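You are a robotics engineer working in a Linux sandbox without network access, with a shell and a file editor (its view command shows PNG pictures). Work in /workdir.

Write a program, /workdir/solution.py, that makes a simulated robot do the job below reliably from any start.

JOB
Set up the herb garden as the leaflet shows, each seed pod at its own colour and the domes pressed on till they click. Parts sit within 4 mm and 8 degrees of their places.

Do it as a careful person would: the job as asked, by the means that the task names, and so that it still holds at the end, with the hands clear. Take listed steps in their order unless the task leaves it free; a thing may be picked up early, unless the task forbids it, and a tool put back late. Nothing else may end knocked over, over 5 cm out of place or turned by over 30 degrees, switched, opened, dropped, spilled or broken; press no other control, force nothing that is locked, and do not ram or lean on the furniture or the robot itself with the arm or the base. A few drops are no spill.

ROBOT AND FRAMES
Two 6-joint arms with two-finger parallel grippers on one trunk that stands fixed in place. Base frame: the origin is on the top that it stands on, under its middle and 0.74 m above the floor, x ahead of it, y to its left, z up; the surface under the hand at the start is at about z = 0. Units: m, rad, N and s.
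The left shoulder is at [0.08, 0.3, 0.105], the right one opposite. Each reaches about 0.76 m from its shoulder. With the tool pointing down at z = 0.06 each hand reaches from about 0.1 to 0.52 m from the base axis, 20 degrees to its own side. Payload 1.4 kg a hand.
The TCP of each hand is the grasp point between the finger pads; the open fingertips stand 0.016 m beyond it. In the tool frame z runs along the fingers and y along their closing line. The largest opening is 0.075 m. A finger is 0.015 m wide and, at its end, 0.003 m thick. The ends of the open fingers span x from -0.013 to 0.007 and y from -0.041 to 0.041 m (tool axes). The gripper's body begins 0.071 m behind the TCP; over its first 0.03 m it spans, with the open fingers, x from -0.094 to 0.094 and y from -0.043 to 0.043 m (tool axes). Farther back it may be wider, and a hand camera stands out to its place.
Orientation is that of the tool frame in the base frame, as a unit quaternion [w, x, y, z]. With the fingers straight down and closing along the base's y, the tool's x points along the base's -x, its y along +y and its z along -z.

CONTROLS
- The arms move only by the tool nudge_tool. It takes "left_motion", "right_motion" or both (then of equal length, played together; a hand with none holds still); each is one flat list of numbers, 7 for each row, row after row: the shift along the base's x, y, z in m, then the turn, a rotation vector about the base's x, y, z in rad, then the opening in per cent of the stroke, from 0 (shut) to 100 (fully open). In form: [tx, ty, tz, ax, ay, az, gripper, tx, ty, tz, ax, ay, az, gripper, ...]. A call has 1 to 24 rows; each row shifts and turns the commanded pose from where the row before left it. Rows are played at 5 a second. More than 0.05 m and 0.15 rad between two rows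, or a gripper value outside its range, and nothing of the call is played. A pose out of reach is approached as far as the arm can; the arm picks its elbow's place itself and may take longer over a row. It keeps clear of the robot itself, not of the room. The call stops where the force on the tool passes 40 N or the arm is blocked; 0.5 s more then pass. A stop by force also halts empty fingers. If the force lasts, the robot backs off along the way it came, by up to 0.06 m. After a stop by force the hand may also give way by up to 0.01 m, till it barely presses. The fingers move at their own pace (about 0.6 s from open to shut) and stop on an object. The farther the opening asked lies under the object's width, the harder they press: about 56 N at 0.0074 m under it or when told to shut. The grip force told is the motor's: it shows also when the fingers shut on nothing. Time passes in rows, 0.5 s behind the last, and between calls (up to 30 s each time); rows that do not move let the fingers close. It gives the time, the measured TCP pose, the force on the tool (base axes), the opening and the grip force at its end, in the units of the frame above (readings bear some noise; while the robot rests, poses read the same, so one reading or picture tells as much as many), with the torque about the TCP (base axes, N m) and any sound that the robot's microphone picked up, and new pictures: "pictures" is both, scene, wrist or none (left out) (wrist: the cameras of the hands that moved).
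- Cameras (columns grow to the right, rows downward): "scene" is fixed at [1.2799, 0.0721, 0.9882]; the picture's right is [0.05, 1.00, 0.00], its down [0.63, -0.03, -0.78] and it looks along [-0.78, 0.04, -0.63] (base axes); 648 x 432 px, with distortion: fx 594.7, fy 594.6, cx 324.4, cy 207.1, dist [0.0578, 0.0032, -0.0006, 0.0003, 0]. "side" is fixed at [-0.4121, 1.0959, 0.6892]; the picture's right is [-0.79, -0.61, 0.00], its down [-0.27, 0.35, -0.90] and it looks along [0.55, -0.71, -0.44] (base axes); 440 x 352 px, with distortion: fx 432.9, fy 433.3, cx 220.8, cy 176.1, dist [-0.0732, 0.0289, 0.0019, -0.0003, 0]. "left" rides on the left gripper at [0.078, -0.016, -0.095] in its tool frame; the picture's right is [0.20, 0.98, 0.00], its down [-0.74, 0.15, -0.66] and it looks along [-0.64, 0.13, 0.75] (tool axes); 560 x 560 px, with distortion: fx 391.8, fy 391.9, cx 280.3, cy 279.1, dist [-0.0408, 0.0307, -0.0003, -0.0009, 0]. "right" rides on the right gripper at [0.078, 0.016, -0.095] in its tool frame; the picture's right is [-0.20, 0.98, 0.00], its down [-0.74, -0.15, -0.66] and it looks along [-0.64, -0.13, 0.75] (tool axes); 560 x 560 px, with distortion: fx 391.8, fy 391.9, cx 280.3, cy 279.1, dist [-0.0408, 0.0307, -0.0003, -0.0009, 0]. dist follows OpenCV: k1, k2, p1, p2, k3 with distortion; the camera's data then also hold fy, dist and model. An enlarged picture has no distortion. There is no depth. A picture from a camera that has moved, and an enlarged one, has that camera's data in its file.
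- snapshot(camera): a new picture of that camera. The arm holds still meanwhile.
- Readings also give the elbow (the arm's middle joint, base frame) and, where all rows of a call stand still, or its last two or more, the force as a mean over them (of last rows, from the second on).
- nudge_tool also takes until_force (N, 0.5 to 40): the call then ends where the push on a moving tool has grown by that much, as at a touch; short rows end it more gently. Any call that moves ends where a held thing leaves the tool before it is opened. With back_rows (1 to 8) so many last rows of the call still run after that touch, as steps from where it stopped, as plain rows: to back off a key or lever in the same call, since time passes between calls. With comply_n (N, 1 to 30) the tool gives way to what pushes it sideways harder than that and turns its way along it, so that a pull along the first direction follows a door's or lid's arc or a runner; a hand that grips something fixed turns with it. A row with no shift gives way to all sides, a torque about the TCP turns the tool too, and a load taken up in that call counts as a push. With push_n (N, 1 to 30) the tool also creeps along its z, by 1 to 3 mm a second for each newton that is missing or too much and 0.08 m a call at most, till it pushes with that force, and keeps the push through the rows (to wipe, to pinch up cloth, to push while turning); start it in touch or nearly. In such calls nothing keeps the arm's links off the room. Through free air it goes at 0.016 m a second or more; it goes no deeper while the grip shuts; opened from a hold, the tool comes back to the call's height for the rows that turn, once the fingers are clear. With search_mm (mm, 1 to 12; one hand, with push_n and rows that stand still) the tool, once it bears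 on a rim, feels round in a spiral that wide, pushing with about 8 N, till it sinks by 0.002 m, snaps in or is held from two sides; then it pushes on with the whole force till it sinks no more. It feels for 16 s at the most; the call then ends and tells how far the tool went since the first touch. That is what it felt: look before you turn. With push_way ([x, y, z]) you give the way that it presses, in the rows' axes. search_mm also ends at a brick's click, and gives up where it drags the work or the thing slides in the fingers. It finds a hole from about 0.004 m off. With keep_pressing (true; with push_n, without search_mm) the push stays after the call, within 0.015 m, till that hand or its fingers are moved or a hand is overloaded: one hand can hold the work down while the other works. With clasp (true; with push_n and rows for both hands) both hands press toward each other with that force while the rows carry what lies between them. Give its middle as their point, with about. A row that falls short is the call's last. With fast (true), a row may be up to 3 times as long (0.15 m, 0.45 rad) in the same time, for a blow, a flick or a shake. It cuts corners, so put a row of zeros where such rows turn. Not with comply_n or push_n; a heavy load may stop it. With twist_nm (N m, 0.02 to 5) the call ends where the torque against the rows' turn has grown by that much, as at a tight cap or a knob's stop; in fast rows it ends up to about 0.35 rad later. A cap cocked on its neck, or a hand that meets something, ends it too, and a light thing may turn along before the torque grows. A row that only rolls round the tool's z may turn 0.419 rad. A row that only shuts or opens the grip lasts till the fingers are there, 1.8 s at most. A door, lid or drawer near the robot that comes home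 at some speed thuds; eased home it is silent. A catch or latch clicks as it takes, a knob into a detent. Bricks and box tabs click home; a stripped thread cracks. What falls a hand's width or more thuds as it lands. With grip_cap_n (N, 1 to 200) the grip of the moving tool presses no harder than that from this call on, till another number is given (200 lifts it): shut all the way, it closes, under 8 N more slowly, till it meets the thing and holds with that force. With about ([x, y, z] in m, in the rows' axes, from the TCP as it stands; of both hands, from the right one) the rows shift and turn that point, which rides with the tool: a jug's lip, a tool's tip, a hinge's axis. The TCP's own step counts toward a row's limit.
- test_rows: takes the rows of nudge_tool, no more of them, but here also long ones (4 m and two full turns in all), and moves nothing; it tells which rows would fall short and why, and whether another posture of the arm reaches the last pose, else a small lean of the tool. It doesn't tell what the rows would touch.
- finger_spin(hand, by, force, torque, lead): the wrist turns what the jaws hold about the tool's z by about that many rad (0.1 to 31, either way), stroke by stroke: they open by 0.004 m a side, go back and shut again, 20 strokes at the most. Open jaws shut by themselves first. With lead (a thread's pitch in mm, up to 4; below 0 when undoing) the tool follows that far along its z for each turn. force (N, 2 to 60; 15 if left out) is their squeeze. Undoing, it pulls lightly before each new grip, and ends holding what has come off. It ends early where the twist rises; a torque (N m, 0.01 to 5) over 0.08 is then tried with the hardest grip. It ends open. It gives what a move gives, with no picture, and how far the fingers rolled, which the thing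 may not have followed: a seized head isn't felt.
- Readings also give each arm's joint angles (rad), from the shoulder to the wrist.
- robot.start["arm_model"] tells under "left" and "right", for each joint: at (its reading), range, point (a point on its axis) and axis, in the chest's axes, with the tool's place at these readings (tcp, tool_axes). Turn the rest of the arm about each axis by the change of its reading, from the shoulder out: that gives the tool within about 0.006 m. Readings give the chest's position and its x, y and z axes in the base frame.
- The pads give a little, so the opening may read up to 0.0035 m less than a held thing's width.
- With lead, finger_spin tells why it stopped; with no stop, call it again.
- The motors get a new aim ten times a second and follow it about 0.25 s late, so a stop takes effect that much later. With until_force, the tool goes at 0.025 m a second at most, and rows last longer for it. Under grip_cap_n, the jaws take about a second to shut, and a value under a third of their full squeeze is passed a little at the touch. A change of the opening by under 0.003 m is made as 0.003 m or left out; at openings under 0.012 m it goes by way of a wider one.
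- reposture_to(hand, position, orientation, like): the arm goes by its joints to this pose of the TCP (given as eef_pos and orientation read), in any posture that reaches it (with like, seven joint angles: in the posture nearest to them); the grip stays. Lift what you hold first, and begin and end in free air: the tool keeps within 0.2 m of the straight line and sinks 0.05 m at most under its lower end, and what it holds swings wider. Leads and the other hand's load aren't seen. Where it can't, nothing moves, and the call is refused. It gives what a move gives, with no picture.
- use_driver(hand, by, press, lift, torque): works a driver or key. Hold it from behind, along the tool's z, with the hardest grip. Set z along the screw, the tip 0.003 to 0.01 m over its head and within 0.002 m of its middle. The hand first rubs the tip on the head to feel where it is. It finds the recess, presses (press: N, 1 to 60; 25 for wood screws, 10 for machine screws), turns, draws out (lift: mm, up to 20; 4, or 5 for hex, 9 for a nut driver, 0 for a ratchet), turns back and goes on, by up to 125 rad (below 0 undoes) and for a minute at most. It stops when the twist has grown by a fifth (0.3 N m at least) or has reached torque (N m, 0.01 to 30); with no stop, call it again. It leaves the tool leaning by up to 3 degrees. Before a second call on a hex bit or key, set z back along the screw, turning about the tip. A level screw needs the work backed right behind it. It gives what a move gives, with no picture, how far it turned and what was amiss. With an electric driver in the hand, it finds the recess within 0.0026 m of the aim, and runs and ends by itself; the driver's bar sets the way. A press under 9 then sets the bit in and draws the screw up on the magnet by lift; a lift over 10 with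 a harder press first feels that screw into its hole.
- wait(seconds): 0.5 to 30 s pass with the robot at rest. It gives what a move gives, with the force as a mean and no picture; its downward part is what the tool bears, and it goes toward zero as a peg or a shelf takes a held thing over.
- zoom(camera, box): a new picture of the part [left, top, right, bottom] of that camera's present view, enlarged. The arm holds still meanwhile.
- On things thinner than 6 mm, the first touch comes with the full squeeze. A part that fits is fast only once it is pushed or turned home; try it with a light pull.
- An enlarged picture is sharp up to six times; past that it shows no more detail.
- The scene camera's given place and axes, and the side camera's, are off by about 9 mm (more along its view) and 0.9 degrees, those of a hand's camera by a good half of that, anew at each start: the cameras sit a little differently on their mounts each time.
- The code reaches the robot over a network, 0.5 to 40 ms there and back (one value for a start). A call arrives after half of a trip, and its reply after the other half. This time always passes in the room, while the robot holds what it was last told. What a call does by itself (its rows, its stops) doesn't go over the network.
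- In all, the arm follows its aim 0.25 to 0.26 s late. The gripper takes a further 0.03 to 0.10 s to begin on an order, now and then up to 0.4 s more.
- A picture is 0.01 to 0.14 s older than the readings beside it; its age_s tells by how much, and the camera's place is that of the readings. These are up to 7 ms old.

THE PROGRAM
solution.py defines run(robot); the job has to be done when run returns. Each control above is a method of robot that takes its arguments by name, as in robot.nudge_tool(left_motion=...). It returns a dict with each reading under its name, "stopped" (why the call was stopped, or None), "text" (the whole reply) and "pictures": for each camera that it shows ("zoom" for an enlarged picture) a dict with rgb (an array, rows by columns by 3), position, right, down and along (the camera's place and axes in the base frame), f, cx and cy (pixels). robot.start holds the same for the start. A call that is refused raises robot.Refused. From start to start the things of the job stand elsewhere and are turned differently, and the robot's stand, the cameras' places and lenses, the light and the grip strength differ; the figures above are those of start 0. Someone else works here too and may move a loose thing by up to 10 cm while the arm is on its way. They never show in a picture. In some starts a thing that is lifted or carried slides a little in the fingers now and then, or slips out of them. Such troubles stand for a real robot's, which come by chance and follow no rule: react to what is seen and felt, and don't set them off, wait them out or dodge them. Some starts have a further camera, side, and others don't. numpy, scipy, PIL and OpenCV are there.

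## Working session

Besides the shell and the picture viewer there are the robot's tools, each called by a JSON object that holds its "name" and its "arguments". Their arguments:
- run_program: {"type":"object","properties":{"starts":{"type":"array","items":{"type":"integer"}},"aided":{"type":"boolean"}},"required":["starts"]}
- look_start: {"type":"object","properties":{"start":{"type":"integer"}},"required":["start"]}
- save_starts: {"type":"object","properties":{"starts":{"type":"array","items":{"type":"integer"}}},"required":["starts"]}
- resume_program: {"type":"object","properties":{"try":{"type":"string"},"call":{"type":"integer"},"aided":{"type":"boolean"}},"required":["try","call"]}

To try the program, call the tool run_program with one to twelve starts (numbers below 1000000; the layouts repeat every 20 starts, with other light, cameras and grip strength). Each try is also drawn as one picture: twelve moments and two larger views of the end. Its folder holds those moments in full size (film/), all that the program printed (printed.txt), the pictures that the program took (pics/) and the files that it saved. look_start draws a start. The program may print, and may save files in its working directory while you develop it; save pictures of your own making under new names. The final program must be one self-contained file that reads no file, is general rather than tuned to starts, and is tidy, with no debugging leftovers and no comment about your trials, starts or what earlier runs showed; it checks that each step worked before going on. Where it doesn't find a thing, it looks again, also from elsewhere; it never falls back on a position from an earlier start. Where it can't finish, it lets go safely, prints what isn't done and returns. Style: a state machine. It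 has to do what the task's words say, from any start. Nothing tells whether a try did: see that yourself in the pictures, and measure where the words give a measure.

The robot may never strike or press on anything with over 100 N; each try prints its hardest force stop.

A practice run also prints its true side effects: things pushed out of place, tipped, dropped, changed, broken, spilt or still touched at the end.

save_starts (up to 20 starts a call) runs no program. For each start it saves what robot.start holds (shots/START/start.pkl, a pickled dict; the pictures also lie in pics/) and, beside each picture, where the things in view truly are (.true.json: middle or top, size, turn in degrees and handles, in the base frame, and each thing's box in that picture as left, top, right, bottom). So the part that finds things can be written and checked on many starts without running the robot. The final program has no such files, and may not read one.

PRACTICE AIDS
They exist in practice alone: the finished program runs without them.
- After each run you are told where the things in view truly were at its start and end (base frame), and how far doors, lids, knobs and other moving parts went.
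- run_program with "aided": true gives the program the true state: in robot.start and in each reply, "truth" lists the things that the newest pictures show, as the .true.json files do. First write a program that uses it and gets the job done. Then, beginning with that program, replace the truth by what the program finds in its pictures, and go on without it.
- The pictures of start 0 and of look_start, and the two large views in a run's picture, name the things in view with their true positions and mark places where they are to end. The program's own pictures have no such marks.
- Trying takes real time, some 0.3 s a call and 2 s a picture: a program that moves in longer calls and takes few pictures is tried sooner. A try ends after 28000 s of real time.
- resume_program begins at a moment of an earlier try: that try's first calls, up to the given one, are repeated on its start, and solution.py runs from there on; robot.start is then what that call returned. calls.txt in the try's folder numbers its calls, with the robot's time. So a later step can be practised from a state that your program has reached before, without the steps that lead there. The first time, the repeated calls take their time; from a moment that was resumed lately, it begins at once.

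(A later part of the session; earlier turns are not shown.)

```bash
cd /workdir; cat src/h_job.py
```

```text
# ----------------------------------------------------------------------------------------------
# The job.

MOST_SETBACKS = 10
MOST_PUSHES = 3
SEATED = 3 * MM            # the height over its seat up to which a part needs no push
NEARLY_SEATED = 4.5 * MM
ARM_GIVE = 3 * MM          # by which the readings overstate how deep a fingertip has pushed
TILTS = (45 * DEG, 75 * DEG)    # of the fingers against a part's axis: the most that is good, and that will do
SET_DOWN_FORCE = 5
CLICK_FORCES = (10, 16, 21, 26)
DOME_AIMS = [rot(Z, k * 138 * DEG) @ X * (0.8 * MM if k > 1 else 0) for k in range(9)]
BETWEEN_RIDGES = 46.2 * MM    # a narrower grip on a dome has missed its ridges
WIGGLES = (0, 1.4 * MM, 2 * MM)


class State(Enum):
    SURVEY = auto()     # find the things
    CHOOSE = auto()     # take the leaflet's next step and plan it
    FIND = auto()       # look for what is missing
    REACH = auto()      # bring the fingers round the part
    GRASP = auto()      # shut them and lift
    CARRY = auto()      # take the part over its seat
    ALIGN = auto()      # line it up
    INSERT = auto()     # lower it home
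    SLIP_ON = auto()    # work a dome over its collar
    RELEASE = auto()    # let go and back off
    CHECK = auto()      # see whether it sits
    PRESS = auto()      # push it home from above
    RECOVER = auto()    # get clear after a trouble
    FINISH = auto()     # clear the hands and tell what is not done
    DONE = auto()


@dataclass(eq=False)
class Step:
    """One part of the leaflet: it goes to a seat on the part of an earlier step."""
    kind: str
    base: "Step" = None
    seat: tuple = (0, 0, 0)
    label: int = None         # a pod goes by the colour of this label
    part: Thing = None        # once it sits
    clicked: bool = False
    staged: bool = False      # whether it has been set down on the way
    pushes: int = 0           # with a fingertip, since the part was put in
    setbacks: int = 0

    def local(self, turn=0.0):
        return pose(np.array(self.seat) * MM, rot(Z, turn))

    def place(self):
        return self.base.part.frame.pose() @ self.local()

    def misfit(self, part):
        """How far a part lies to the side of the seat, how far above it, and how far it is turned."""
        spec, offset = KINDS[self.kind], inverse(self.place()) @ part.frame.pose()
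        turn = abs(heading(offset)) if spec.headings else 0.0
        return np.linalg.norm(apply(offset, spec.depth * MM * Z)[:2]), offset[2, 3], max(lean(offset), turn)

    def entered_by(self, part):
        """Whether a part is so placed that a push from above may take it home."""
        spec, (aside, height, turn) = KINDS[self.kind], self.misfit(part)
        return aside < 5 * MM and turn < 7 * DEG and -5 * MM < height < (spec.snug if spec.clicks else spec.depth + 2) * MM


def leaflet():
    tank = Step("tank")
    deck = Step("deck", tank, (0, 0, 66))
    pots = [Step("pot", deck, (*hole, -36.3)) for hole in POT_HOLES]
    post = Step("post", tank, (*SOCKET, 65.5))
    return [tank, Step("pump", tank, (*CRADLE, 7)), deck, Step("gauge", deck, (*GAUGE_HOLE, -44.2)), *pots,
            *(Step("pod", pot, (0, 0, 4), label) for label, pot in enumerate(pots)),
            *(Step("dome", pot, (0, 0, 46.3)) for pot in pots), post, Step("lamp", post, (0, 0, 116))]


def shows_grille(sight, side):
    """Whether a long face of the pump shows the bars of its grille."""
    across = np.linspace(-13, 13, 53)
    points = np.array([[(15 * side, y, z) for y in across] for z in (10, 14, 18)]) * MM
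    light = cv2.remap(sight.view.tones[..., 0], sight.pixels_of(points).astype(np.float32), None, cv2.INTER_LINEAR).mean(0)
    return abs((light - light.mean()) @ np.exp(2j * np.pi * across / 4.1)) / len(across) > 0.015


class Job:
    def __init__(self, robot):
        self.world = World(robot)
        self.rig, self.belief = self.world.rig, self.world.belief
        self.steps = leaflet()
        self.step, self.arm = self.steps[0], self.rig.arms[0]
        self.part = self.plan = self.trouble = None
        self.origin = None              # where the part last rested on the table
        self.base = self.goal = None    # it is on its way to this pose on this thing, or on the table
        self.spots = []                 # flat places where a part may be set down

    def run(self):
        state = State.SURVEY
        while state is not State.DONE:
            state = self.advance(state)

    def advance(self, state):
        clicks = self.rig.clicks
        try:
            following = getattr(self, state.name.lower())()
        except Trouble as trouble:
            self.trouble = trouble
            self.step.setbacks += 1
            following = State.RECOVER if self.step.setbacks < MOST_SETBACKS + 4 else State.FINISH
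        if self.rig.clicks > clicks and self.spec.clicks and state in (State.SLIP_ON, State.PRESS):
            self.step.clicked = True
        return following

    # What the states share.

    @property
    def spec(self):
        return KINDS[self.step.kind]

    def loose_parts(self):
        used = [step.part for step in self.steps]
        return [thing for thing in self.world.things if thing.kind == self.step.kind and thing not in used]

    def all_at_hand(self):
        return self.world.tank.found and bool(self.loose_parts())

    def target(self):
        return self.base.frame.pose() @ self.goal if self.base else self.goal

    def grasping(self, distance):
        """The tool's pose at a distance behind its grip on the part."""
        return backed(self.part.frame.pose() @ self.plan.tool, distance)

    def seating(self, height):
        """The tool's pose with the held part at a height over its goal."""
        return raised(self.target(), height) @ inverse(self.part.frame.link.value)

    def height(self):
        return self.step.misfit(self.part)[1]

    def pads(self):
        return apply(self.arm.hand.pose(), PAD)

    def slide(self):
        """How far the pads are from where they were meant to hold the part."""
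        return np.linalg.norm(self.pads() - apply(self.grasping(0), PAD))

    def unsettle(self, thing, shift_mm, turn_deg):
        """Allows for a thing having been pushed a little."""
        spin = turn_deg if KINDS[thing.kind].headings else 0
        self.world.loosen(thing, spread(shift_mm, (turn_deg, turn_deg, spin)))

    def look(self, may_be_hidden=False):
        """Takes pictures with the arms that are at work. They have to show the part and, near its seat, the garden."""
        world, part, other = self.world, self.part, self.rig.other(self.arm)
        near = self.base and np.linalg.norm((self.target() - part.frame.pose())[:2, 3]) < 40 * MM
        fits = [world.observe(self.rig.view(arm), part, *([world.tank] if near else []))
                for arm in ([self.arm] if parked(other) else [self.arm, other])]
        seen = {thing for fit in fits for thing in fit.seen}
        if near and any(fit.share(world.tank) > 0.15 for fit in fits) and not any(map(world.on_tank, seen - {part})):
            raise Unseen(world.tank)
        if part not in seen and (not may_be_hidden or any(fit.lacks(part) for fit in fits)):
            raise Unseen(part)
        return next((fit for fit in fits[::-1] if part in fit.seen), fits[-1])

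    def servo(self, goal, onward, point, tolerance):
        """Corrects and looks until a point of the tool is in line with its goal. Returns by how much it is still off."""
        for count in itertools.count():
            tool, hand = goal(), self.arm.hand.pose()
            miss = apply(hand, point) - apply(tool, point)
            aside, askew = np.linalg.norm(np.cross(miss, onward)), np.linalg.norm(rotvec((inverse(tool) @ hand)[:3, :3]))
            if count == 3 or (aside < tolerance * (1 + count / 4) and abs(miss @ onward) < 3 * MM and askew < 1.2 * DEG):
                return aside
            self.rig.settle(self.arm, tool, onward, point, 0.7 * tolerance)
            self.look(may_be_hidden=True)

    def put_back(self):
        self.base, self.goal = None, self.origin
        return State.CARRY

    def let_go(self):
        arm, part, level = self.arm, self.part, self.part.frame.pose()[2, 3]
        self.rig.ease(arm)
        arm.held, part.shape = None, self.spec.shape
        part.frame.hang_on(self.base and self.base.frame)
        part.frame.link.value = raised(part.frame.link.value, min(level - part.frame.pose()[2, 3], 0))
        self.unsettle(part, (1, 1, 1.5), 1.5)
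        self.rig.open_to(arm, self.plan.grip.width * MM + PLAY)
        self.rig.withdraw(arm, backed(arm.hand.pose(), STANDOFF))

    # The states.

    def survey(self):
        world = self.world
        world.survey()
        if not world.complete():
            small = [thing.middle() for thing in world.things if not KINDS[thing.kind].large]
            world.search(world.complete, np.mean(small or WORK_AREA, axis=0))
        self.spots = [thing.frame.pose()[:3, 3] for thing in world.things if thing.kind == "dome"]
        return State.CHOOSE

    def choose(self):
        self.world.note_bounds()
        for step in self.steps:
            if step.part and not step.part.found:
                step.part = None
        step = next((step for step in self.steps if step.part is None), None)
        if step is None or step.setbacks >= MOST_SETBACKS:
            return State.FINISH
        if step is not self.step:
            self.step, self.part, self.origin, self.trouble = step, None, None, None
        if step.label is not None:
            step.kind = self.world.label_colours()[step.label] + " pod"
        if not self.all_at_hand():
            return State.FIND
        if step.base is None:
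            step.part = self.world.tank
            return State.CHOOSE
        parts = sorted(self.loose_parts(), key=lambda thing: np.linalg.norm((thing.frame.pose() - step.place())[:3, 3]))
        if step.entered_by(parts[0]) and (step.pushes < MOST_PUSHES or step.clicked):
            self.part, self.base, self.goal = parts[0], step.base.part, step.local()
            self.part.frame.hang_on(self.base.frame)
            return State.CHECK
        for steepest, self.base, self.part in itertools.product(TILTS, (step.base.part, None), parts):
            self.plan = self.plan_move(steepest)
            if self.plan:
                self.arm = self.plan.arm
                self.goal = inverse(self.base.frame.pose()) @ self.plan.goal if self.base else self.plan.goal
                return State.REACH
        step.setbacks += 3
        return State.FIND

    def plan_move(self, steepest):
        """Plans the part's way to its seat or, with no base, to where it can be taken anew."""
        spec, start, place = self.spec, self.part.frame.pose(), self.step.place()
        rooms = [self.world.room(arm, self.part, self.part.points()[:, 2].min()) for arm in self.rig.arms]
        if self.base:
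            return plan_transfer(rooms, spec, start, place, spec.hover * MM, steepest, whim=float(self.step.setbacks > 1))
        here = np.r_[apply(start, np.array(spec.grips[0].point) * MM)[:2], rooms[0].floor]
        spots = [here] if spec.flat or lean(start) > 45 * DEG else self.spots
        return plan_staging(rooms, spec, start, place, spots, steepest)

    def find(self):
        lost = [thing.middle() for thing in (self.world.tank, self.part, *self.world.everything)
                if thing and not thing.found and thing.kind in ("tank", self.step.kind)]
        near = next(place for place in (*lost, *self.spots, np.mean(WORK_AREA, 0)) if place[0] > WORK_AREA[0][0])
        hints = [(thing, None, thing.frame.pose()) for thing in self.world.everything]
        if self.step.base and self.world.tank.found:
            hints += [(thing, self.step.base.part.frame, raised(self.step.local(), height * MM))
                      for thing in self.world.everything if thing.kind == self.step.kind
                      for height in sorted({0, self.spec.snug, self.spec.depth})]
        fallen = [self.step.kind] if isinstance(self.trouble, Slipped) or self.step.setbacks >= 3 else []
        self.world.search(self.all_at_hand, near * [1, 1, 0.5], hints, fallen)
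        if not self.all_at_hand():
            self.step.setbacks += 3
        if self.arm.held:
            return State.CARRY if self.world.tank.found else self.put_back()
        return State.CHOOSE

    def reach(self):
        arm, part, planned = self.arm, self.part, self.part.frame.pose()
        arm.opening = self.plan.grip.width * MM + PLAY
        self.world.approach(arm, self.grasping(STANDOFF))
        sight = self.look().seen[part]
        facing = unit(inverse(sight.relative())[:3, 3])[0]
        if part.kind == "pump" and abs(facing) > 0.3 and shows_grille(sight, np.sign(facing)) != (facing < 0):
            part.frame.turn(np.pi)
        moved = log(inverse(planned) @ part.frame.pose())
        if np.linalg.norm(moved[:3]) > 20 * MM or np.linalg.norm(moved[3:]) > 12 * DEG:
            self.step.setbacks += 1
            return State.CHOOSE
        onward = self.grasping(0)[:3, 2]
        self.servo(lambda: self.grasping(STANDOFF), onward, PAD, 3 * MM)
        self.rig.glide(arm, self.grasping(0))
        self.look()
        if self.servo(lambda: self.grasping(0), onward, PAD, 2 * MM) > 4.5 * MM:
            raise Blocked
        return State.GRASP

    def grasp(self):
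        arm, part, step, width = self.arm, self.part, self.step, self.plan.grip.width * MM
        if self.origin is None or not self.world.on_tank(part):
            self.origin = part.frame.pose()
        part.frame.hang_on(arm.hand)
        self.rig.open_to(arm, 0, self.spec.squeeze)
        self.unsettle(part, 1.5, 1.5)
        if self.spec.gives:
            self.world.measure_squash(arm, part, width)
        self.look(may_be_hidden=True)
        if not width - 4.5 * MM < arm.width < width + 1.5 * MM or self.slide() > 6.5 * MM:
            raise Blocked
        arm.held, arm.least_width = part, min(0.6 * arm.width, arm.width - 3 * MM)
        step.clicked, step.pushes = False, 0
        if self.base and self.spec.clicks and step.misfit(part)[0] < 8 * MM:
            self.goal = step.local(heading(inverse(step.place()) @ part.frame.pose()))
            return State.SLIP_ON
        self.rig.withdraw(arm, raised(arm.hand.pose(), LIFT))
        self.unsettle(part, 0.7, 1.5)
        self.look(may_be_hidden=True)
        return State.CARRY

    def carry(self):
        arm, goal = self.arm, self.goal
        for turn in filter(self.spec.turnable, np.array([0, 15, -15, 30, -30, 60, -60, 180, 0]) * DEG):
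            self.goal = goal @ pose(rotation=rot(Z, turn))
            reachable = min(margin(arm.joints_for(self.seating(height))) for height in (0, self.plan.hover)) > 0.02
            if reachable:
                break
        if self.base and (not reachable or self.step.setbacks >= MOST_SETBACKS):
            return self.put_back()
        self.world.approach(arm, self.seating(self.plan.hover))
        self.unsettle(self.part, 0.5, 1)
        if self.base and self.spec.hides_seat:
            self.world.watch(self.rig.other(arm), self.target()[:3, 3])
        return State.ALIGN

    def align(self):
        in_hole = self.base or (not self.spec.flat and self.goal[2, 3] < 10 * MM)
        entry, tolerance = ((self.spec.depth + 5) * MM, 0.9 * MM) if in_hole else (6 * MM, 4 * MM)
        if self.look().lacks(self.base) and not self.spec.clicks:
            if self.world.observe(self.rig.view(self.arm), self.base).lacks(self.base):
                raise Unseen(self.base)
        self.servo(lambda: self.seating(max(self.plan.hover, entry)), -Z, self.part.frame.link.value[:3, 3], tolerance + 1.6 * MM)
        if self.base and self.spec.clicks:
            return State.SLIP_ON
        self.poise(entry, tolerance)
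        return State.INSERT

    def poise(self, height, tolerance):
        self.rig.glide(self.arm, self.seating(height))
        self.unsettle(self.part, 0.3, 0.3)
        self.look(may_be_hidden=True)
        self.servo(lambda: self.seating(height), -Z, self.part.frame.link.value[:3, 3], tolerance)

    def slip_on(self):
        """Lowers a dome over its collar, and aims a little to the side where it keeps catching on the rim.

        Once it has touched, it is levelled as it rises and is not lifted by much, since it might take its pot along."""
        arm, spec, goal = self.arm, self.spec, self.goal
        for aim in DOME_AIMS:
            self.goal = goal @ pose(aim)
            self.poise((spec.depth + 5) * MM, 0.9 * MM)
            self.rig.lower(arm, self.seating(1 * MM))
            if self.sunk() < (spec.snug - 1) * MM and self.step.entered_by(self.part):
                self.push(spec.push)
                return State.RELEASE
            self.rig.ease(arm)
        self.poise((spec.depth + 5) * MM, 2 * MM)
        self.step.setbacks += 2
        if arm.width < BETWEEN_RIDGES:
            self.part.frame.turn(spec.ridges / 2 * DEG)
            self.origin = self.origin @ pose(rotation=rot(Z, spec.ridges / 2 * DEG))
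        return self.put_back()

    def insert(self):
        arm, spec, step = self.arm, self.spec, self.step
        if not self.base:
            self.rig.lower(arm, self.seating(2 * MM))
            self.rig.press(arm, SET_DOWN_FORCE)
            step.setbacks += step.staged
            step.staged = True
            return State.RELEASE
        for radius in WIGGLES:
            if radius:
                self.wiggle(radius)
            self.rig.lower(arm, self.seating(2 * MM))
            if self.sunk() < (spec.depth - 5) * MM:
                if self.push_home():
                    return State.RELEASE
                break
        step.setbacks += 1
        self.rig.ease(arm)
        self.rig.withdraw(arm, raised(arm.hand.pose(), (spec.depth + 10) * MM - self.height()))
        self.unsettle(self.part, 1, 1.5)
        return State.CARRY

    def push_home(self):
        """Pushes a held part that has entered its seat. Returns whether it may then be let go."""
        spec, step = self.spec, self.step
        for force in (spec.push,) if spec.snug else (spec.push, min(spec.push + 10, spec.squeeze)):
            self.push(force)
            if self.sunk() < NEARLY_SEATED:
                break
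        aside, height, _ = step.misfit(self.part)
        if spec.snug:
            return height < spec.snug * MM and aside < max(1.5 * MM, (spec.depth * MM - height) / 2)
        return (aside < 12 * MM and abs(height) < NEARLY_SEATED) or (step.setbacks and step.entered_by(self.part))

    def push(self, force):
        """Presses the held part down and eases off. Its seat guides it while the soft arm gives way to the side."""
        arm, frame, level = self.arm, self.part.frame, self.pads()[2]
        frame.hang_on(self.base.frame)
        try:
            self.rig.press(arm, force)
            frame.link.value = raised(frame.link.value, -np.clip(level - self.pads()[2], 0, max(self.height(), 0)))
            self.rig.ease(arm)
        finally:
            frame.hang_on(arm.hand)

    def wiggle(self, radius):
        """Leads the part round in small circles while it sinks past the rim of its seat."""
        shares = np.linspace(0, 1, 22)
        heights = (self.spec.depth + 1 - 5 * shares) * MM
        offsets = [rot(Z, 7 * np.pi * share) @ X * radius * min(1.3 - 0.6 * share, 8 - 8 * share) for share in shares]
        path = [self.arm.joints_for(pose(offset) @ self.seating(height)) for offset, height in zip(offsets, heights)]
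        if min(map(margin, path)) > 0:
            self.rig.follow(self.arm, path)

    def sunk(self):
        """How high the held part still is after a push, which may have slid the fingers along it."""
        part = self.part
        self.unsettle(part, (0.7, 0.7, 2), 1)
        if 0 < -self.height() < LONGEST_SLIDES[2]:
            part.frame.link.value = part.frame.link.value @ pose(-self.height() * Z)
        if not KINDS[self.base.kind].large:
            self.unsettle(self.base, (1, 1, 0), 0.5)
        self.look(may_be_hidden=True)
        return self.height()

    def release(self):
        self.let_go()
        if not self.base:
            self.unsettle(self.part, 1, 3)
            self.part.frame.pin(None, self.goal, spread(99, (1, 1, 99)), pose(rotation=self.goal[:3, :3]))
        elif self.spec.clicks:
            self.part.frame.put(self.base.frame, raised(self.goal, 3 * MM), spread((1.2, 1.2, 4), (5, 5, 0)))
        return State.CHECK

    def check(self):
        step, part = self.step, self.part
        if step.clicked:
            step.part = part
            part.frame.put(self.base.frame, step.local(), spread(0.7, (1, 1, 0)))
            return State.CHOOSE
        support = self.look(may_be_hidden=True).support(part)
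        if not self.base:
            return State.CHOOSE
        doubtful = support < 0.8 * self.spec.convincing or not step.entered_by(part)
        if doubtful or (self.height() > SEATED and not self.spec.clicks):
            self.unsettle(part, 1.5, 2)
            support = self.world.inspect(part, (self.arm, self.rig.other(self.arm))) or support
        if support < 0.7 * self.spec.convincing:
            raise Unseen(part)
        low = self.height() < (NEARLY_SEATED if step.pushes == MOST_PUSHES else SEATED)
        if self.spec.clicks:
            pushed_enough = step.pushes == MOST_PUSHES and step.setbacks > 2
        else:
            pushed_enough = step.pushes or not self.spec.snug
        if step.entered_by(part) and low and pushed_enough:
            step.part = part
            part.frame.pin(self.base.frame, step.local(heading(part.frame.link.value)), spread((2, 2, 0.5), (1, 1, 99)))
            return State.CHOOSE
        if step.entered_by(part) and step.pushes < MOST_PUSHES:
            return State.PRESS
        step.setbacks += 1
        return State.CHOOSE

    def press(self):
        part, clicks = self.part, self.rig.clicks
        top = np.array(self.spec.top) * MM
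        self.step.pushes += 1
        arm, rotation = plan_press([self.world.room(arm) for arm in self.rig.arms], apply(part.frame.pose(), top))
        self.arm = arm

        def over(height):
            return pose(apply(part.frame.pose(), top) + height * Z, rotation) @ pose(-FINGERTIP)

        self.world.approach(arm, over(25 * MM))
        self.rig.open_to(arm, 0, 10)
        self.look()
        self.servo(lambda: over(10 * MM), -Z, FINGERTIP, 1.5 * MM)
        self.rig.lower(arm, over(2 * MM))
        for force in CLICK_FORCES if self.spec.clicks else (self.spec.push + 4 * self.step.pushes,):
            self.rig.press(arm, force)
            if self.rig.clicks > clicks or np.linalg.norm((over(0) - arm.hand.pose())[:2, 3]) > 6 * MM:
                break
        sunk = np.clip((over(0) - arm.hand.pose())[2, 3] - ARM_GIVE, 0, max(self.height(), 0))
        part.frame.link.value = raised(part.frame.link.value, -sunk)
        self.rig.ease(arm)
        self.rig.withdraw(arm, raised(arm.hand.pose(), 25 * MM))
        self.unsettle(part, (1, 1, 3), 3)
        return State.CHECK

    def recover(self):
        arm, part, trouble = self.arm, self.part, self.trouble
        unseen = trouble.args[0] if isinstance(trouble, Unseen) else None
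        if isinstance(trouble, Slipped):
            arm.held = None
            self.world.lose(part)
        self.rig.ease(arm)
        if arm.held and unseen is part and not self.base:
            self.rig.lower(arm, self.seating(0))
            return State.RELEASE
        if part and part.frame.parent is arm.hand and not arm.held:
            self.base = None
            self.let_go()
        elif arm.opening and not arm.held:
            self.rig.withdraw(arm, backed(arm.hand.pose(), STANDOFF / 2))
        self.world.rise(arm, max(arm.hand.pose()[2, 3] + 40 * MM, 0.2))
        if unseen and unseen is not arm.held:
            self.world.lose(unseen)
        if arm.held and unseen and unseen is not self.world.tank:
            return self.put_back()
        return State.FIND

    def finish(self):
        with contextlib.suppress(Trouble):
            if self.arm.held:
                self.base = None
                self.rig.lower(self.arm, raised(self.arm.hand.pose(), -self.part.points()[:, 2].min()))
                self.rig.press(self.arm, 4)
                self.let_go()
        for arm in self.rig.arms:
            with contextlib.suppress(Trouble):
                self.world.park(arm)
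        left = [step.kind for step in self.steps if step.part is None or (KINDS[step.kind].clicks and not step.clicked)]
        print("Not done: " + ", ".join(left) if left else "The herb garden is set up.")
        return State.DONE


def run(robot):
    Job(robot).run()
```

```bash
cd /workdir; cat src/a_geometry.py src/b_shapes.py
```

```text
"""Sets up the herb garden as its leaflet shows.

The parts are found and followed by fitting their outlines to the pictures. A Kalman filter keeps
their poses together with the errors of the arms and cameras. A state machine (Job) takes the parts
in the leaflet's order, checks every step in the pictures, and repeats or looks again where needed.
"""
import contextlib
import copy
import functools
import itertools
import math
from dataclasses import dataclass
from enum import Enum, auto

import cv2
import numpy as np
from scipy.optimize import linear_sum_assignment
from scipy.spatial import ConvexHull
from scipy.spatial.transform import Rotation

MM = 0.001
DEG = np.pi / 180
X, Y, Z = np.eye(3)


# ----------------------------------------------------------------------------------------------
# Poses: 4x4 matrices. Twists: a shift and a rotation vector.

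def unit(v):
    v = np.asarray(v, float)
    return v / np.maximum(np.linalg.norm(v, axis=-1, keepdims=True), 1e-12)


def skew(v):
    return np.array([[0, -v[2], v[1]], [v[2], 0, -v[0]], [-v[1], v[0], 0]])


def rot(axis, angle):
    k = skew(axis)
    return np.eye(3) + np.sin(angle) * k + (1 - np.cos(angle)) * k @ k


def rotvec(rotation):
    return Rotation.from_matrix(rotation).as_rotvec()


def pose(position=(0, 0, 0), rotation=np.eye(3)):
    result = np.eye(4)
    result[:3, :3], result[:3, 3] = rotation, position
    return result


def inverse(t):
    return pose(-t[:3, :3].T @ t[:3, 3], t[:3, :3].T)


def apply(t, points):
    return np.asarray(points) @ t[:3, :3].T + t[:3, 3]


def raised(t, height):
    return pose(height * Z) @ t


def heading(t):
    return np.arctan2(t[1, 0] - t[0, 1], t[0, 0] + t[1, 1])


def lean(t):
    return np.arccos(np.clip(t[2, 2], -1, 1))


def screw(turn):
    angle, k = max(np.linalg.norm(turn), 1e-4), skew(turn)
    return np.eye(3) + (1 - np.cos(angle)) / angle ** 2 * k + (angle - np.sin(angle)) / angle ** 3 * k @ k


def exp(twist):
    return pose(screw(twist[3:]) @ twist[:3], Rotation.from_rotvec(twist[3:]).as_matrix())


def log(t):
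    turn = rotvec(t[:3, :3])
    return np.r_[np.linalg.solve(screw(turn), t[:3, 3]), turn]


def adjoint(t):
    result = np.zeros((6, 6))
    result[:3, :3] = result[3:, 3:] = t[:3, :3]
    result[:3, 3:] = skew(t[:3, 3]) @ t[:3, :3]
    return result


def spread(shift_mm, turn_deg):
    """Standard deviations of a twist."""
    return np.r_[np.broadcast_to(shift_mm, 3) * MM, np.broadcast_to(turn_deg, 3) * DEG]


# ----------------------------------------------------------------------------------------------
# Kinematics of an arm, in the frame of its own foot. side is +1 for the left arm, -1 for the right.

SIDES = {"left": 1, "right": -1}
SHOULDER = np.array([0.02, 0, 0.105])
UPPER_ARM, FOREARM, WRIST = 0.264, np.array([0.245, 0, 0.06]), 0.074
TOOL = np.array([0.044, 0, 0.1663])
DOWN = np.diag([-1.0, 1, -1])
JOINTS_LOW = np.array([-2.583, -1.536, 0.49, -1.536, 0.035, -2.059])
JOINTS_HIGH = np.array([3.019, 2.059, 2.52, 1.536, 3.107, 2.059])


def foot(side):
    return pose((0.06, 0.3 * side, 0))


def forward(side, q):
    """The tool's pose, a point on each joint's axis, and the axes."""
    swing = rot(Z, -side * q[0])
    shoulder = swing @ SHOULDER
    elbow = shoulder + swing @ rot(Y, q[1]) @ Z * UPPER_ARM
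    wrist = elbow + swing @ rot(Y, q[1] + q[2] - np.pi / 2) @ FOREARM
    pitch = swing @ rot(Y, q[1] + q[2] + q[3] - np.pi)
    knuckle = wrist - pitch @ Z * WRIST
    tool = pitch @ rot(X, side * (q[4] - np.pi / 2)) @ rot(Z, side * q[5]) @ DOWN
    points = np.array([np.zeros(3), shoulder, elbow, wrist, knuckle, knuckle])
    axes = np.array([-side * Z, swing @ Y, swing @ Y, swing @ Y, side * pitch @ X, -side * tool @ Z])
    return pose(knuckle + tool @ TOOL, tool), points, axes


def joint_twists(side, q):
    _, points, axes = forward(side, q)
    return np.hstack([np.cross(points, axes), axes]).T


def tool_slopes(side, q):
    """How the tool's position changes with each joint."""
    return (adjoint(pose(-forward(side, q)[0][:3, 3])) @ joint_twists(side, q))[:3]


def backward(side, tool):
    """The joint angles for a pose of the tool, or None if it is too far."""
    knuckle = tool[:3, 3] - tool[:3, :3] @ TOOL
    swing = np.arctan2(knuckle[1], knuckle[0])
    m = rot(Z, -swing) @ tool[:3, :3] @ DOWN
    pitch = np.arctan2(m[0, 2], m[2, 2])
    out = np.hypot(*knuckle[:2]) - SHOULDER[0] + WRIST * np.sin(pitch)
    up = knuckle[2] - SHOULDER[2] + WRIST * np.cos(pitch)
    a, b, d = UPPER_ARM, np.linalg.norm(FOREARM), np.hypot(out, up)
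    if not 0.05 < d < a + b:
        return None
    shoulder = np.arctan2(out, up) - np.arccos((a * a + d * d - b * b) / (2 * a * d))
    elbow = np.pi - np.arccos((a * a + b * b - d * d) / (2 * a * b)) + np.arctan2(FOREARM[2], FOREARM[0])
    return np.array([-side * swing, shoulder, elbow, pitch + np.pi - shoulder - elbow,
                     np.pi / 2 - side * np.arcsin(m[1, 2]), side * np.arctan2(m[1, 0], m[1, 1])])


def margin(q):
    """How far the joints stay from their limits."""
    return -1.0 if q is None else min((q - JOINTS_LOW).min(), (JOINTS_HIGH - q).min())


def pointing(azimuth, tilt):
    """The tool's rotation with the fingers tilted from straight down toward an azimuth."""
    return rot(Z, azimuth) @ rot(Y, -tilt) @ DOWN


# ----------------------------------------------------------------------------------------------
# Shapes, in millimetres: x runs from front to back, y along the garden, z up from the underside.

POD_COLOURS = ("green", "purple", "yellow", "pink")
POT_HOLES = [(-16, y) for y in (96, 32, -32, -96)]
GAUGE_HOLE, CRADLE, SOCKET = (31, -85), (28.5, 64.2), (71.6, 0)
LABEL_X = -46.6
TRAY_DEPTH = 12 * MM


class Shape:
    """The edges that pictures show of a thing, spots of known colour, and convex solids."""

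    def __init__(self, clear=False):
        self.clear = clear
        self.edges = np.zeros((0, 15))    # centre, tangent, both faces' normals, rounding, two weights
        self.flanks = np.zeros((0, 8))    # axis x, y, radius, z, normal r, z, side, weight
        self.spots = np.zeros((0, 6))     # point, normal
        self.colours = []
        self.solids = []                  # each a list of planes
        self.strain = np.eye(3)           # of the outline, under a grip

    def edge(self, points, tangents, a, b, rounding, weight, crease):
        """weight counts where the edge is an outline, crease times as much where both faces show."""
        count = len(points)
        tangents, a, b = (np.broadcast_to(v, (count, 3)) for v in (tangents, a, b))
        centres = points - rounding * (a + b) / (1 + a[0] @ b[0])
        extras = np.tile([rounding * MM, weight, weight * crease], (count, 1))
        self.edges = np.vstack([self.edges, np.hstack([centres * MM, tangents, a, b, extras])])

    def line(self, p, q, count, a=Z, b=None, rounding=0.0, weight=1.0, crease=1.0):
        p, q = np.array(p, float), np.array(q, float)
        points = p + (q - p) * (np.arange(count)[:, None] + 0.5) / count
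        self.edge(points, unit(q - p), unit(a), unit(a if b is None else b), rounding, weight, crease)

    def frame(self, corners, counts, normal=Z, weight=1.0):
        for p, q, count in zip(corners, corners[1:] + corners[:1], counts * 2):
            self.line(p, q, count, normal, weight=weight)

    def rectangle(self, at, half, z, counts, weight=1.0):
        signs = ((1, 1), (-1, 1), (-1, -1), (1, -1))
        self.frame([(at[0] + i * half[0], at[1] + j * half[1], z) for i, j in signs], counts, Z, weight)

    def ring(self, radius, z, count, at=(0, 0), a=(0, 1), b=None, weight=1.0, crease=1.0, rounding=0.0):
        """a and b are the faces' normals as (outward, upward)."""
        angles = np.arange(count) * 2 * np.pi / count
        out = np.column_stack([np.cos(angles), np.sin(angles), np.zeros(count)])
        a, b = (out * n[0] + Z * n[1] for n in (unit(a), unit(a if b is None else b)))
        self.edge(out * radius + [*at, z], np.cross(Z, out), a, b, rounding, weight, crease)

    def spot(self, colour, points, normal=Z):
        points = np.array(points, float)
        self.spots = np.vstack([self.spots, np.hstack([points * MM, np.broadcast_to(normal, points.shape)])])
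        self.colours += [colour] * len(points)

    def band(self, colour, radius, z, at=(0, 0), on_top=False):
        out = np.array([rot(Z, k * np.pi / 3) @ X for k in range(6)])
        self.spot(colour, out * radius + [*at, z], Z if on_top else out)

    def solid(self, points):
        planes = ConvexHull(np.array(points, float) * MM).equations
        self.solids.append(np.unique(planes.round(7), axis=0))

    def block(self, low, high):
        self.solid(list(itertools.product(*zip(low, high))))

    def cone(self, r0, z0, r1, z1, at=(0, 0)):
        self.solid([rot(Z, k * np.pi / 6) @ X * r + [*at, z] for k in range(12) for r, z in ((r0, z0), (r1, z1))])

    def box(self, low, high, counts, rounding=0.0, corner=None, crease=0.5, foot=True, hollow=False):
        """A box with its edges; corner is the rounding of the upright ones."""
        ends, corner = np.array([low, high], float), rounding if corner is None else corner
        if not hollow:
            self.block(*(ends + 0.3 * np.array([[1], [-1]]) * [max(rounding, corner), max(rounding, corner), rounding]))
        for i, u, v in itertools.product(range(3), (0, 1), (0, 1)):
            j, k = (i + 1) % 3, (i + 2) % 3
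            p, inset = np.zeros(3), rounding if i == 2 else corner
            p[i], p[j], p[k] = ends[0, i] + inset, ends[u, j], ends[v, k]
            q = p.copy()
            q[i] = ends[1, i] - inset
            if counts[i] and (i == 2 or foot or p[2] > low[2]):
                self.line(p, q, counts[i], np.eye(3)[j] * (2 * u - 1), np.eye(3)[k] * (2 * v - 1),
                          corner if i == 2 else rounding, crease=crease)

    def lathe(self, profile, count, at=(0, 0)):
        """A round thing from rows of radius, height and the weight of the ring there."""
        profile = np.array(profile, float)
        steps = np.diff(profile[:, :2], axis=0)
        normals = unit(steps[:, ::-1] * [1, -1])
        for (r, z, weight), a, b in zip(profile[1:-1], normals, normals[1:]):
            if weight:
                self.ring(r, z, count, at, a, b, weight)
        for start, step, normal in zip(profile, steps, normals):
            samples = round(np.linalg.norm(step) / 5) if normal[0] > 0.2 else 0
            for k, side in itertools.product(range(samples), (1, -1)):
                place = np.r_[at, start[:2] + step * (k + 0.5) / samples] * MM
                self.flanks = np.vstack([self.flanks, [*place, *normal, side, 1.0]])

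    def outline(self, eye):
        """Points, tangents and weights of the edges as seen from an eye, or from each of many."""
        eye = eye[..., None, :]
        centre, tangent, a, b = (self.edges[:, k:k + 3] for k in (0, 3, 6, 9))
        sight, between = unit(eye - centre), unit(a + b)
        sees_a, sees_b = (sight * a).sum(-1) > 0.03, (sight * b).sum(-1) > 0.03
        grazing = unit(np.cross(tangent, sight))
        grazing *= np.sign((grazing * between).sum(-1, keepdims=True))
        points = centre + self.edges[:, 12:13] * np.where((sees_a & sees_b)[..., None], between, grazing)
        weights = np.where(sees_a & sees_b, self.edges[:, 14], (sees_a | sees_b) * self.edges[:, 13])
        x, y, r, z, out, up, side, weight = self.flanks.T
        dx, dy = eye[..., 0] - x, eye[..., 1] - y
        cosine = (r - up * (eye[..., 2] - z) / out) / np.maximum(np.hypot(dx, dy), 1e-9)
        angle = np.arctan2(dy, dx) + side * np.arccos(np.clip(cosine, -1, 1))
        c, s, zero = np.cos(angle), np.sin(angle), 0 * angle
        return (np.concatenate([points, np.stack([x + r * c, y + r * s, z + zero], -1)], -2) @ self.strain,
                np.concatenate([tangent + 0 * points, np.stack([-up * c, -up * s, out + zero], -1)], -2),
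                np.concatenate([weights, weight * (np.abs(cosine) < 1)], -1))

    def facing(self, eye):
        return (unit(eye[..., None, :] - self.spots[:, :3]) * self.spots[:, 3:]).sum(-1) > 0.3

    def thinned(self, count):
        """The same shape with about so many of its edge points."""
        every = max(1, round((len(self.edges) + len(self.flanks)) / count))
        result = copy.copy(self)
        result.edges, result.flanks = self.edges[::every], self.flanks[::1 if every < 3 else 3]
        return result

    def squashed(self, axis, share):
        """The same shape, narrower by a share along a level axis."""
        result = copy.copy(self)
        result.strain = np.eye(3) - share * np.outer(axis, axis)
        return result

    def points(self):
        return self.outline(X + Y)[0]

    def extent(self):
        """The middle of the shape and the radius that holds it."""
        points = self.points()
        middle = (points.min(0) + points.max(0)) / 2
        return middle, np.linalg.norm(points - middle, axis=1).max()


def tank_shape():
    s = Shape()
    w, length, rim = 57.5, 133.2, 76
    s.box((-w, -length, 0), (w, length, rim), (14, 30, 8), corner=7, crease=0, hollow=True)
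    for g in (1, -1):
        s.block((g * w, -length + 3, 0), (g * (w - 3), length - 3, rim))
        s.block((-w + 3, g * length, 0), (w - 3, g * (length - 3), rim))
        s.line((g * (w - 2.9), 8 - length, rim), (g * (w - 2.9), length - 8, rim), 20, Z, -g * X, crease=0)
        s.line((8 - w, g * (length - 2.9), rim), (w - 8, g * (length - 2.9), rim), 10, Z, -g * Y, crease=0)
        s.spot("white", [(g * w, y, z) for y in (-110, 110) for z in (20, 58)], g * X)
        s.spot("white", [(x, g * length, z) for x in (-35, 35) for z in (20, 58)], g * Y)
        s.spot("white", [(g * (w - 3), y, 60) for y in (-110, 110)], -g * X)
        s.spot("not white", [(g * (w + 22), y, 0) for y in (-110, -60, 60, 110)], unit(g * X + 0.4 * Z))
        s.spot("not white", [(x, g * (length + 22), 0) for x in (-35, 35)], unit(g * Y + 0.4 * Z))
    low, high = (SOCKET[0] - 14.1, -20.2, 0), (SOCKET[0] + 14.1, 20.2, 105)
    s.box(low, high, (6, 8, 14), 1, 3, crease=0.2)
    s.rectangle(SOCKET, (8.7, 13.7), 105, (5, 7))
    s.spot("white", [(high[0], 0, z) for z in (30, 60, 90)], X)
    s.spot("white", [(low[0], y, 92) for y in (-10, 10)], -X)
    s.frame([(-w, 54.8, 27.5), (-w, -54.8, 27.5), (-w, -54.8, 50.9), (-w, 54.8, 50.9)], (14, 4), -X)
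    s.spot("black", [(-w, y, 44) for y in (-48, -17, 17, 48)], -X)
    s.rectangle(CRADLE, (19, 25), 15, (6, 8), 0.4)
    return s


def deck_shape():
    s = Shape()
    s.box((-53, -128.5, 0), (53, 128.5, 5), (12, 26, 0), corner=2)
    for x, y in POT_HOLES:
        s.ring(17.7, 5, 20, (x, y))
        s.rectangle((LABEL_X, y), (4.8, 18.2), 5, (2, 6))
        s.spot("label", [(LABEL_X, y + d, 5) for d in (-10, 0, 10)])
        s.spot("slate", [(44, y, 5), (10, y + 16, 5)])
    s.ring(8.1, 5, 12, GAUGE_HOLE)
    s.box((18.1, -21.6, 5), (27.9, 21.6, 28), (1, 6, 4), 2, crease=0.3, foot=False)
    return s


def lamp_shape():
    s = Shape()
    s.box((-13.1, -18.2, 0), (13.1, 18.2, 34), (6, 8, 6), 0.5, 3, crease=0.3)
    s.box((-64, -14.2, 0), (-13, 14.2, 16.5), (10, 0, 0), 2.7, crease=0.2)
    s.box((-111.9, -118, 0), (-63.6, 118, 18.2), (8, 32, 2), 4.5, 3, crease=0)
    for side, k in itertools.product((1, -1), range(8)):
        s.rectangle((-87.65, 1 + side * (32.1 + 8 * k)), (12.65, 1), 18.2, (2, 1), 0.5)
    s.spot("white", [(x, y, 18.2) for x in (-105, -70) for y in (-108, -65, -20, 20, 65, 108)])
    s.spot("white", [(-55, 0, 16.5), (-40, 0, 16.5), (-25, 0, 16.5), (0, 10, 34), (0, -10, 34)])
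    s.spot("not white", [(x, y, 0) for x in (-140, -38) for y in (-100, -50, 50, 100)])
    return s


def pump_shape():
    s = Shape()
    s.box((-15, -20, 0), (15, 20, 27.5), (7, 9, 6), 1)
    s.lathe([(0, 27.5, 0), (5.9, 27.5, 1), (5.9, 54, 1), (0, 54, 0)], 12)
    s.cone(5.9, 27.5, 5.9, 54)
    s.band("blue", 5.9, 44)
    s.band("blue", 2.5, 54, on_top=True)
    s.spot("black", [(x, y, 27.5) for x in (-10, 10) for y in (-15, 15)])
    for g in (1, -1):
        s.spot("black", [(g * 15, y, 6) for y in (-14, 14)], g * X)
        s.spot("black", [(x, g * 20, 12) for x in (-9, 9)], g * Y)
    return s


def gauge_shape():
    s = Shape()
    s.lathe([(0, 0, 0), (7.8, 0, 1), (7.8, 50.2, 0), (12.4, 50.2, 1), (12.4, 65.9, 0), (10.2, 69, 1), (0, 69, 0)], 20)
    s.cone(7.8, 0, 7.8, 50.2)
    s.cone(12.4, 50.2, 12.4, 67)
    for z in (55, 61):
        s.band("blue", 12.4, z)
    s.band("blue", 7, 69, on_top=True)
    return s


def pot_shape():
    s = Shape()
    s.lathe([(0, 0, 0), (11.7, 0, 1), (17.2, 42.5, 0), (23.8, 42.5, 1), (23.8, 44, 0.5), (21, 44, 0.4),
             (21, 57.1, 0.6), (20.1, 58, 0), (15, 58, 0.5), (12.9, 56, 0.7), (12.9, 50, 0)], 28)
    s.cone(11.7, 0, 17.2, 42.5)
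    s.cone(23.8, 42.2, 23.8, 44)
    s.cone(21, 44, 21, 56)
    s.band("black", 18, 58, on_top=True)
    for z in (47, 51, 55):
        s.band("black", 21, z)
    return s


def pod_shape(colour):
    s = Shape()
    s.lathe([(0, 0, 0), (8.5, 0, 1), (12.6, 45.5, 1), (12.6, 64, 1), (0, 64, 0)], 22)
    s.ring(4.5, 64, 10)
    s.cone(8.5, 0, 12.6, 45.5)
    s.cone(12.6, 45.5, 12.6, 64)
    for z in (56.5, 60.5):
        s.band(colour, 12.6, z)
    s.band(colour, 8.5, 64, on_top=True)
    return s


def dome_shape():
    s = Shape(clear=True)
    s.lathe([(0, 3, 0), (24.05, 3, 0), (24.05, 28, 0), (21.25, 36.6, 0), (11.6, 41.9, 0), (0, 42.5, 0)], 32)
    s.ring(21.25, 36.6, 24, a=(8.6, 2.8), b=(5.3, 9.65), crease=0)
    for (radius, out), (z, up) in itertools.product(((24.53, 1), (21.35, -1)), ((0, -1), (3.1, 1))):
        s.ring(radius, z, 32, a=(0, up), b=(out, 0), crease=0, rounding=0.8)
    s.cone(24, 0, 24, 27)
    s.cone(24, 27, 17, 41)
    return s


def post_shape():
    s = Shape()
    s.box((-7, -12, 0), (7, 12, 145), (6, 10, 14), 1, crease=0.8)
    return s


def gripper_shape(width):
    """The fingers as their own camera sees them, and the solids of the hand, in tool axes."""
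    s = Shape()
    for g in (1, -1):
        def at(x, y, z):
            return np.array([x, g * (width / MM / 2 + y), z])
        tip, tip_out, knee = at(5.95, 0, 16.9), at(5.95, 3.25, 16.9), at(-7.4, 0, 14.3)
        far, near, bend, root = at(-72, 3.3, -60), at(7.2, 2.3, -40), at(6.85, 7.5, -11.4), at(7, 22.9, -48.9)
        s.line(knee, far, 24, -g * Y, (-0.8, 0, 0.6))
        s.line(tip, near, 16, -g * Y, (1, 0, 0.1), crease=0.3)
        s.line(tip_out, bend, 10, (1, 0, 0.1))
        s.line(bend, root, 20, (1, 0, 0.1))
        s.line(tip, tip_out, 3, (1, 0, 0.1), weight=2)
        s.line(tip + (knee - tip) * 0.4, knee, 5, -g * Y, (-0.6, 0, 0.8))
        s.solid([tip, tip_out, knee, knee + g * 3 * Y, bend, at(7, 0, -11), at(-30, 1, -11), at(-30, 7.5, -11)])
        s.solid([bend, at(7, 0, -11), at(-30, 1, -11), at(-30, 7.5, -11), far, root, at(7, 2, -60), at(-72, 30, -60)])
    s.block((-90, -width / MM / 2 - 40, -90), (14, width / MM / 2 + 40, -50))
    s.block((-85, -40, -260), (-5, 40, -90))
    return s


@dataclass
class Grip:
    point: tuple                                  # of the part: between the pads, level with the fingertips
    width: float
    azimuths: tuple = tuple(range(0, 360, 15))    # in the part's frame, toward which the fingers may tilt


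@dataclass
class Kind:
    """What there is to know about a kind of part, in millimetres, degrees and newtons."""
    shape: Shape
    convincing: float         # the share of its outline that a good fit bears out, at the least
    grips: tuple = ()
    squeeze: float = 0.0
    depth: float = 0.0        # how far it sinks into its seat
    hover: float = 0.0        # how high over its seat it arrives
    push: float = 0.0
    top: tuple = ()           # where a fingertip may press it home
    snug: float = 0.0         # from this height over its seat only the fingertip takes it home
    tumbles: tuple = ()       # rotation vectors of the attitudes in which it may lie after a fall
    headings: float = 0.0     # the turn after which it looks the same again; 0 for a round thing
    hides_seat: bool = False  # from the camera of the hand that holds it
    ridges: float = 0.0       # the turn between the ridges of its wall; held by them, it settles onto its seat more easily
    gives: bool = False       # whether the grip squashes it
    clicks: bool = False
    count: int = 1
    large: bool = False
    flat: bool = False        # whether it waits on a flat top rather than in a hole

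    def turnable(self, turn):
        """Whether it fits its seat just as well when turned by this much."""
        return not self.headings or turn == 0

    def off_ridge(self, azimuth):
        return bool(self.ridges and azimuth % self.ridges)

    def doubt(self, held, on_table):
        """How far it may have slid or been shifted and still be followed."""
        if self.large:
            return spread((5, 5, 3 if held else 1), (0.3, 0.3, 3) if on_table else 3)
        return spread((2, 2, 3.5) if held else (4, 4, 1.5), np.array([1, 1, bool(self.headings) or 0.02]) * (7 if held else 5))

    def rests(self):
        """Its poses when it has tumbled, with its middle over the origin of a level top."""
        turned = [exp(np.r_[0, 0, 0, tumble] * DEG) @ pose(-self.shape.extent()[0]) for tumble in self.tumbles]
        return [raised(turn, -apply(turn, self.shape.points())[:, 2].min()) for turn in turned]


KINDS = {
    **{colour + " pod": Kind(pod_shape(colour), 0.55, (Grip((0, 0, 56), 25.2),), squeeze=7, depth=48, hover=65, push=4,
                             top=(0, 0, 64), tumbles=((0, 85, 0),)) for colour in POD_COLOURS},
    "gauge": Kind(gauge_shape(), 0.5, (Grip((0, 0, 55), 24.8),), squeeze=10, depth=50.2, hover=68, push=6,
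                  top=(0, 0, 69), tumbles=((0, 85, 0),)),
    "pump": Kind(pump_shape(), 0.5, (Grip((0, 0, 36), 11.8),), squeeze=20, depth=8.5, hover=85, push=8,
                 top=(0, 0, 54), tumbles=((0, 90, 0), (90, 0, 0)), headings=np.pi, flat=True),
    "pot": Kind(pot_shape(), 0.42, (Grip((0, 0, 48.5), 42),), squeeze=7, depth=42.5, hover=60, push=4,
                top=(-18, 0, 58), tumbles=((0, 74, 0), (0, 180, 0)), count=4),
    "tank": Kind(tank_shape(), 0.5, headings=2 * np.pi, large=True, flat=True),
    "deck": Kind(deck_shape(), 0.5, (Grip((23, 0, 9.5), 9.8, (90, 270)),), squeeze=40, depth=9, hover=48, push=8,
                 top=(5, 0, 5), headings=2 * np.pi, large=True, flat=True),
    "lamp": Kind(lamp_shape(), 0.5, (Grip((-45, 0, 3.5), 28.8, (0, 180)),), squeeze=40, depth=29, hover=48, push=6,
                 top=(0, 0, 34), snug=14, headings=2 * np.pi, hides_seat=True, large=True, flat=True),
    "dome": Kind(dome_shape(), 0.7, (Grip((0, 0, 11), 48),), squeeze=9, depth=12, hover=40, push=4,
                 top=(0, 0, 42), tumbles=((0, 180, 0), (0, 90, 0)), snug=7.5, ridges=30, gives=True, clicks=True,
                 count=4, flat=True),
    "post": Kind(post_shape(), 0.5, tuple(Grip((0, 0, height), width, azimuths) for height in (58, 77)
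                                          for width, azimuths in ((24, (0, 180)), (14, (90, 270)))),
                 squeeze=25, depth=40, hover=58, push=10, top=(0, 0, 145), tumbles=((0, 90, 0), (90, 0, 0)),
                 headings=np.pi),
}
```

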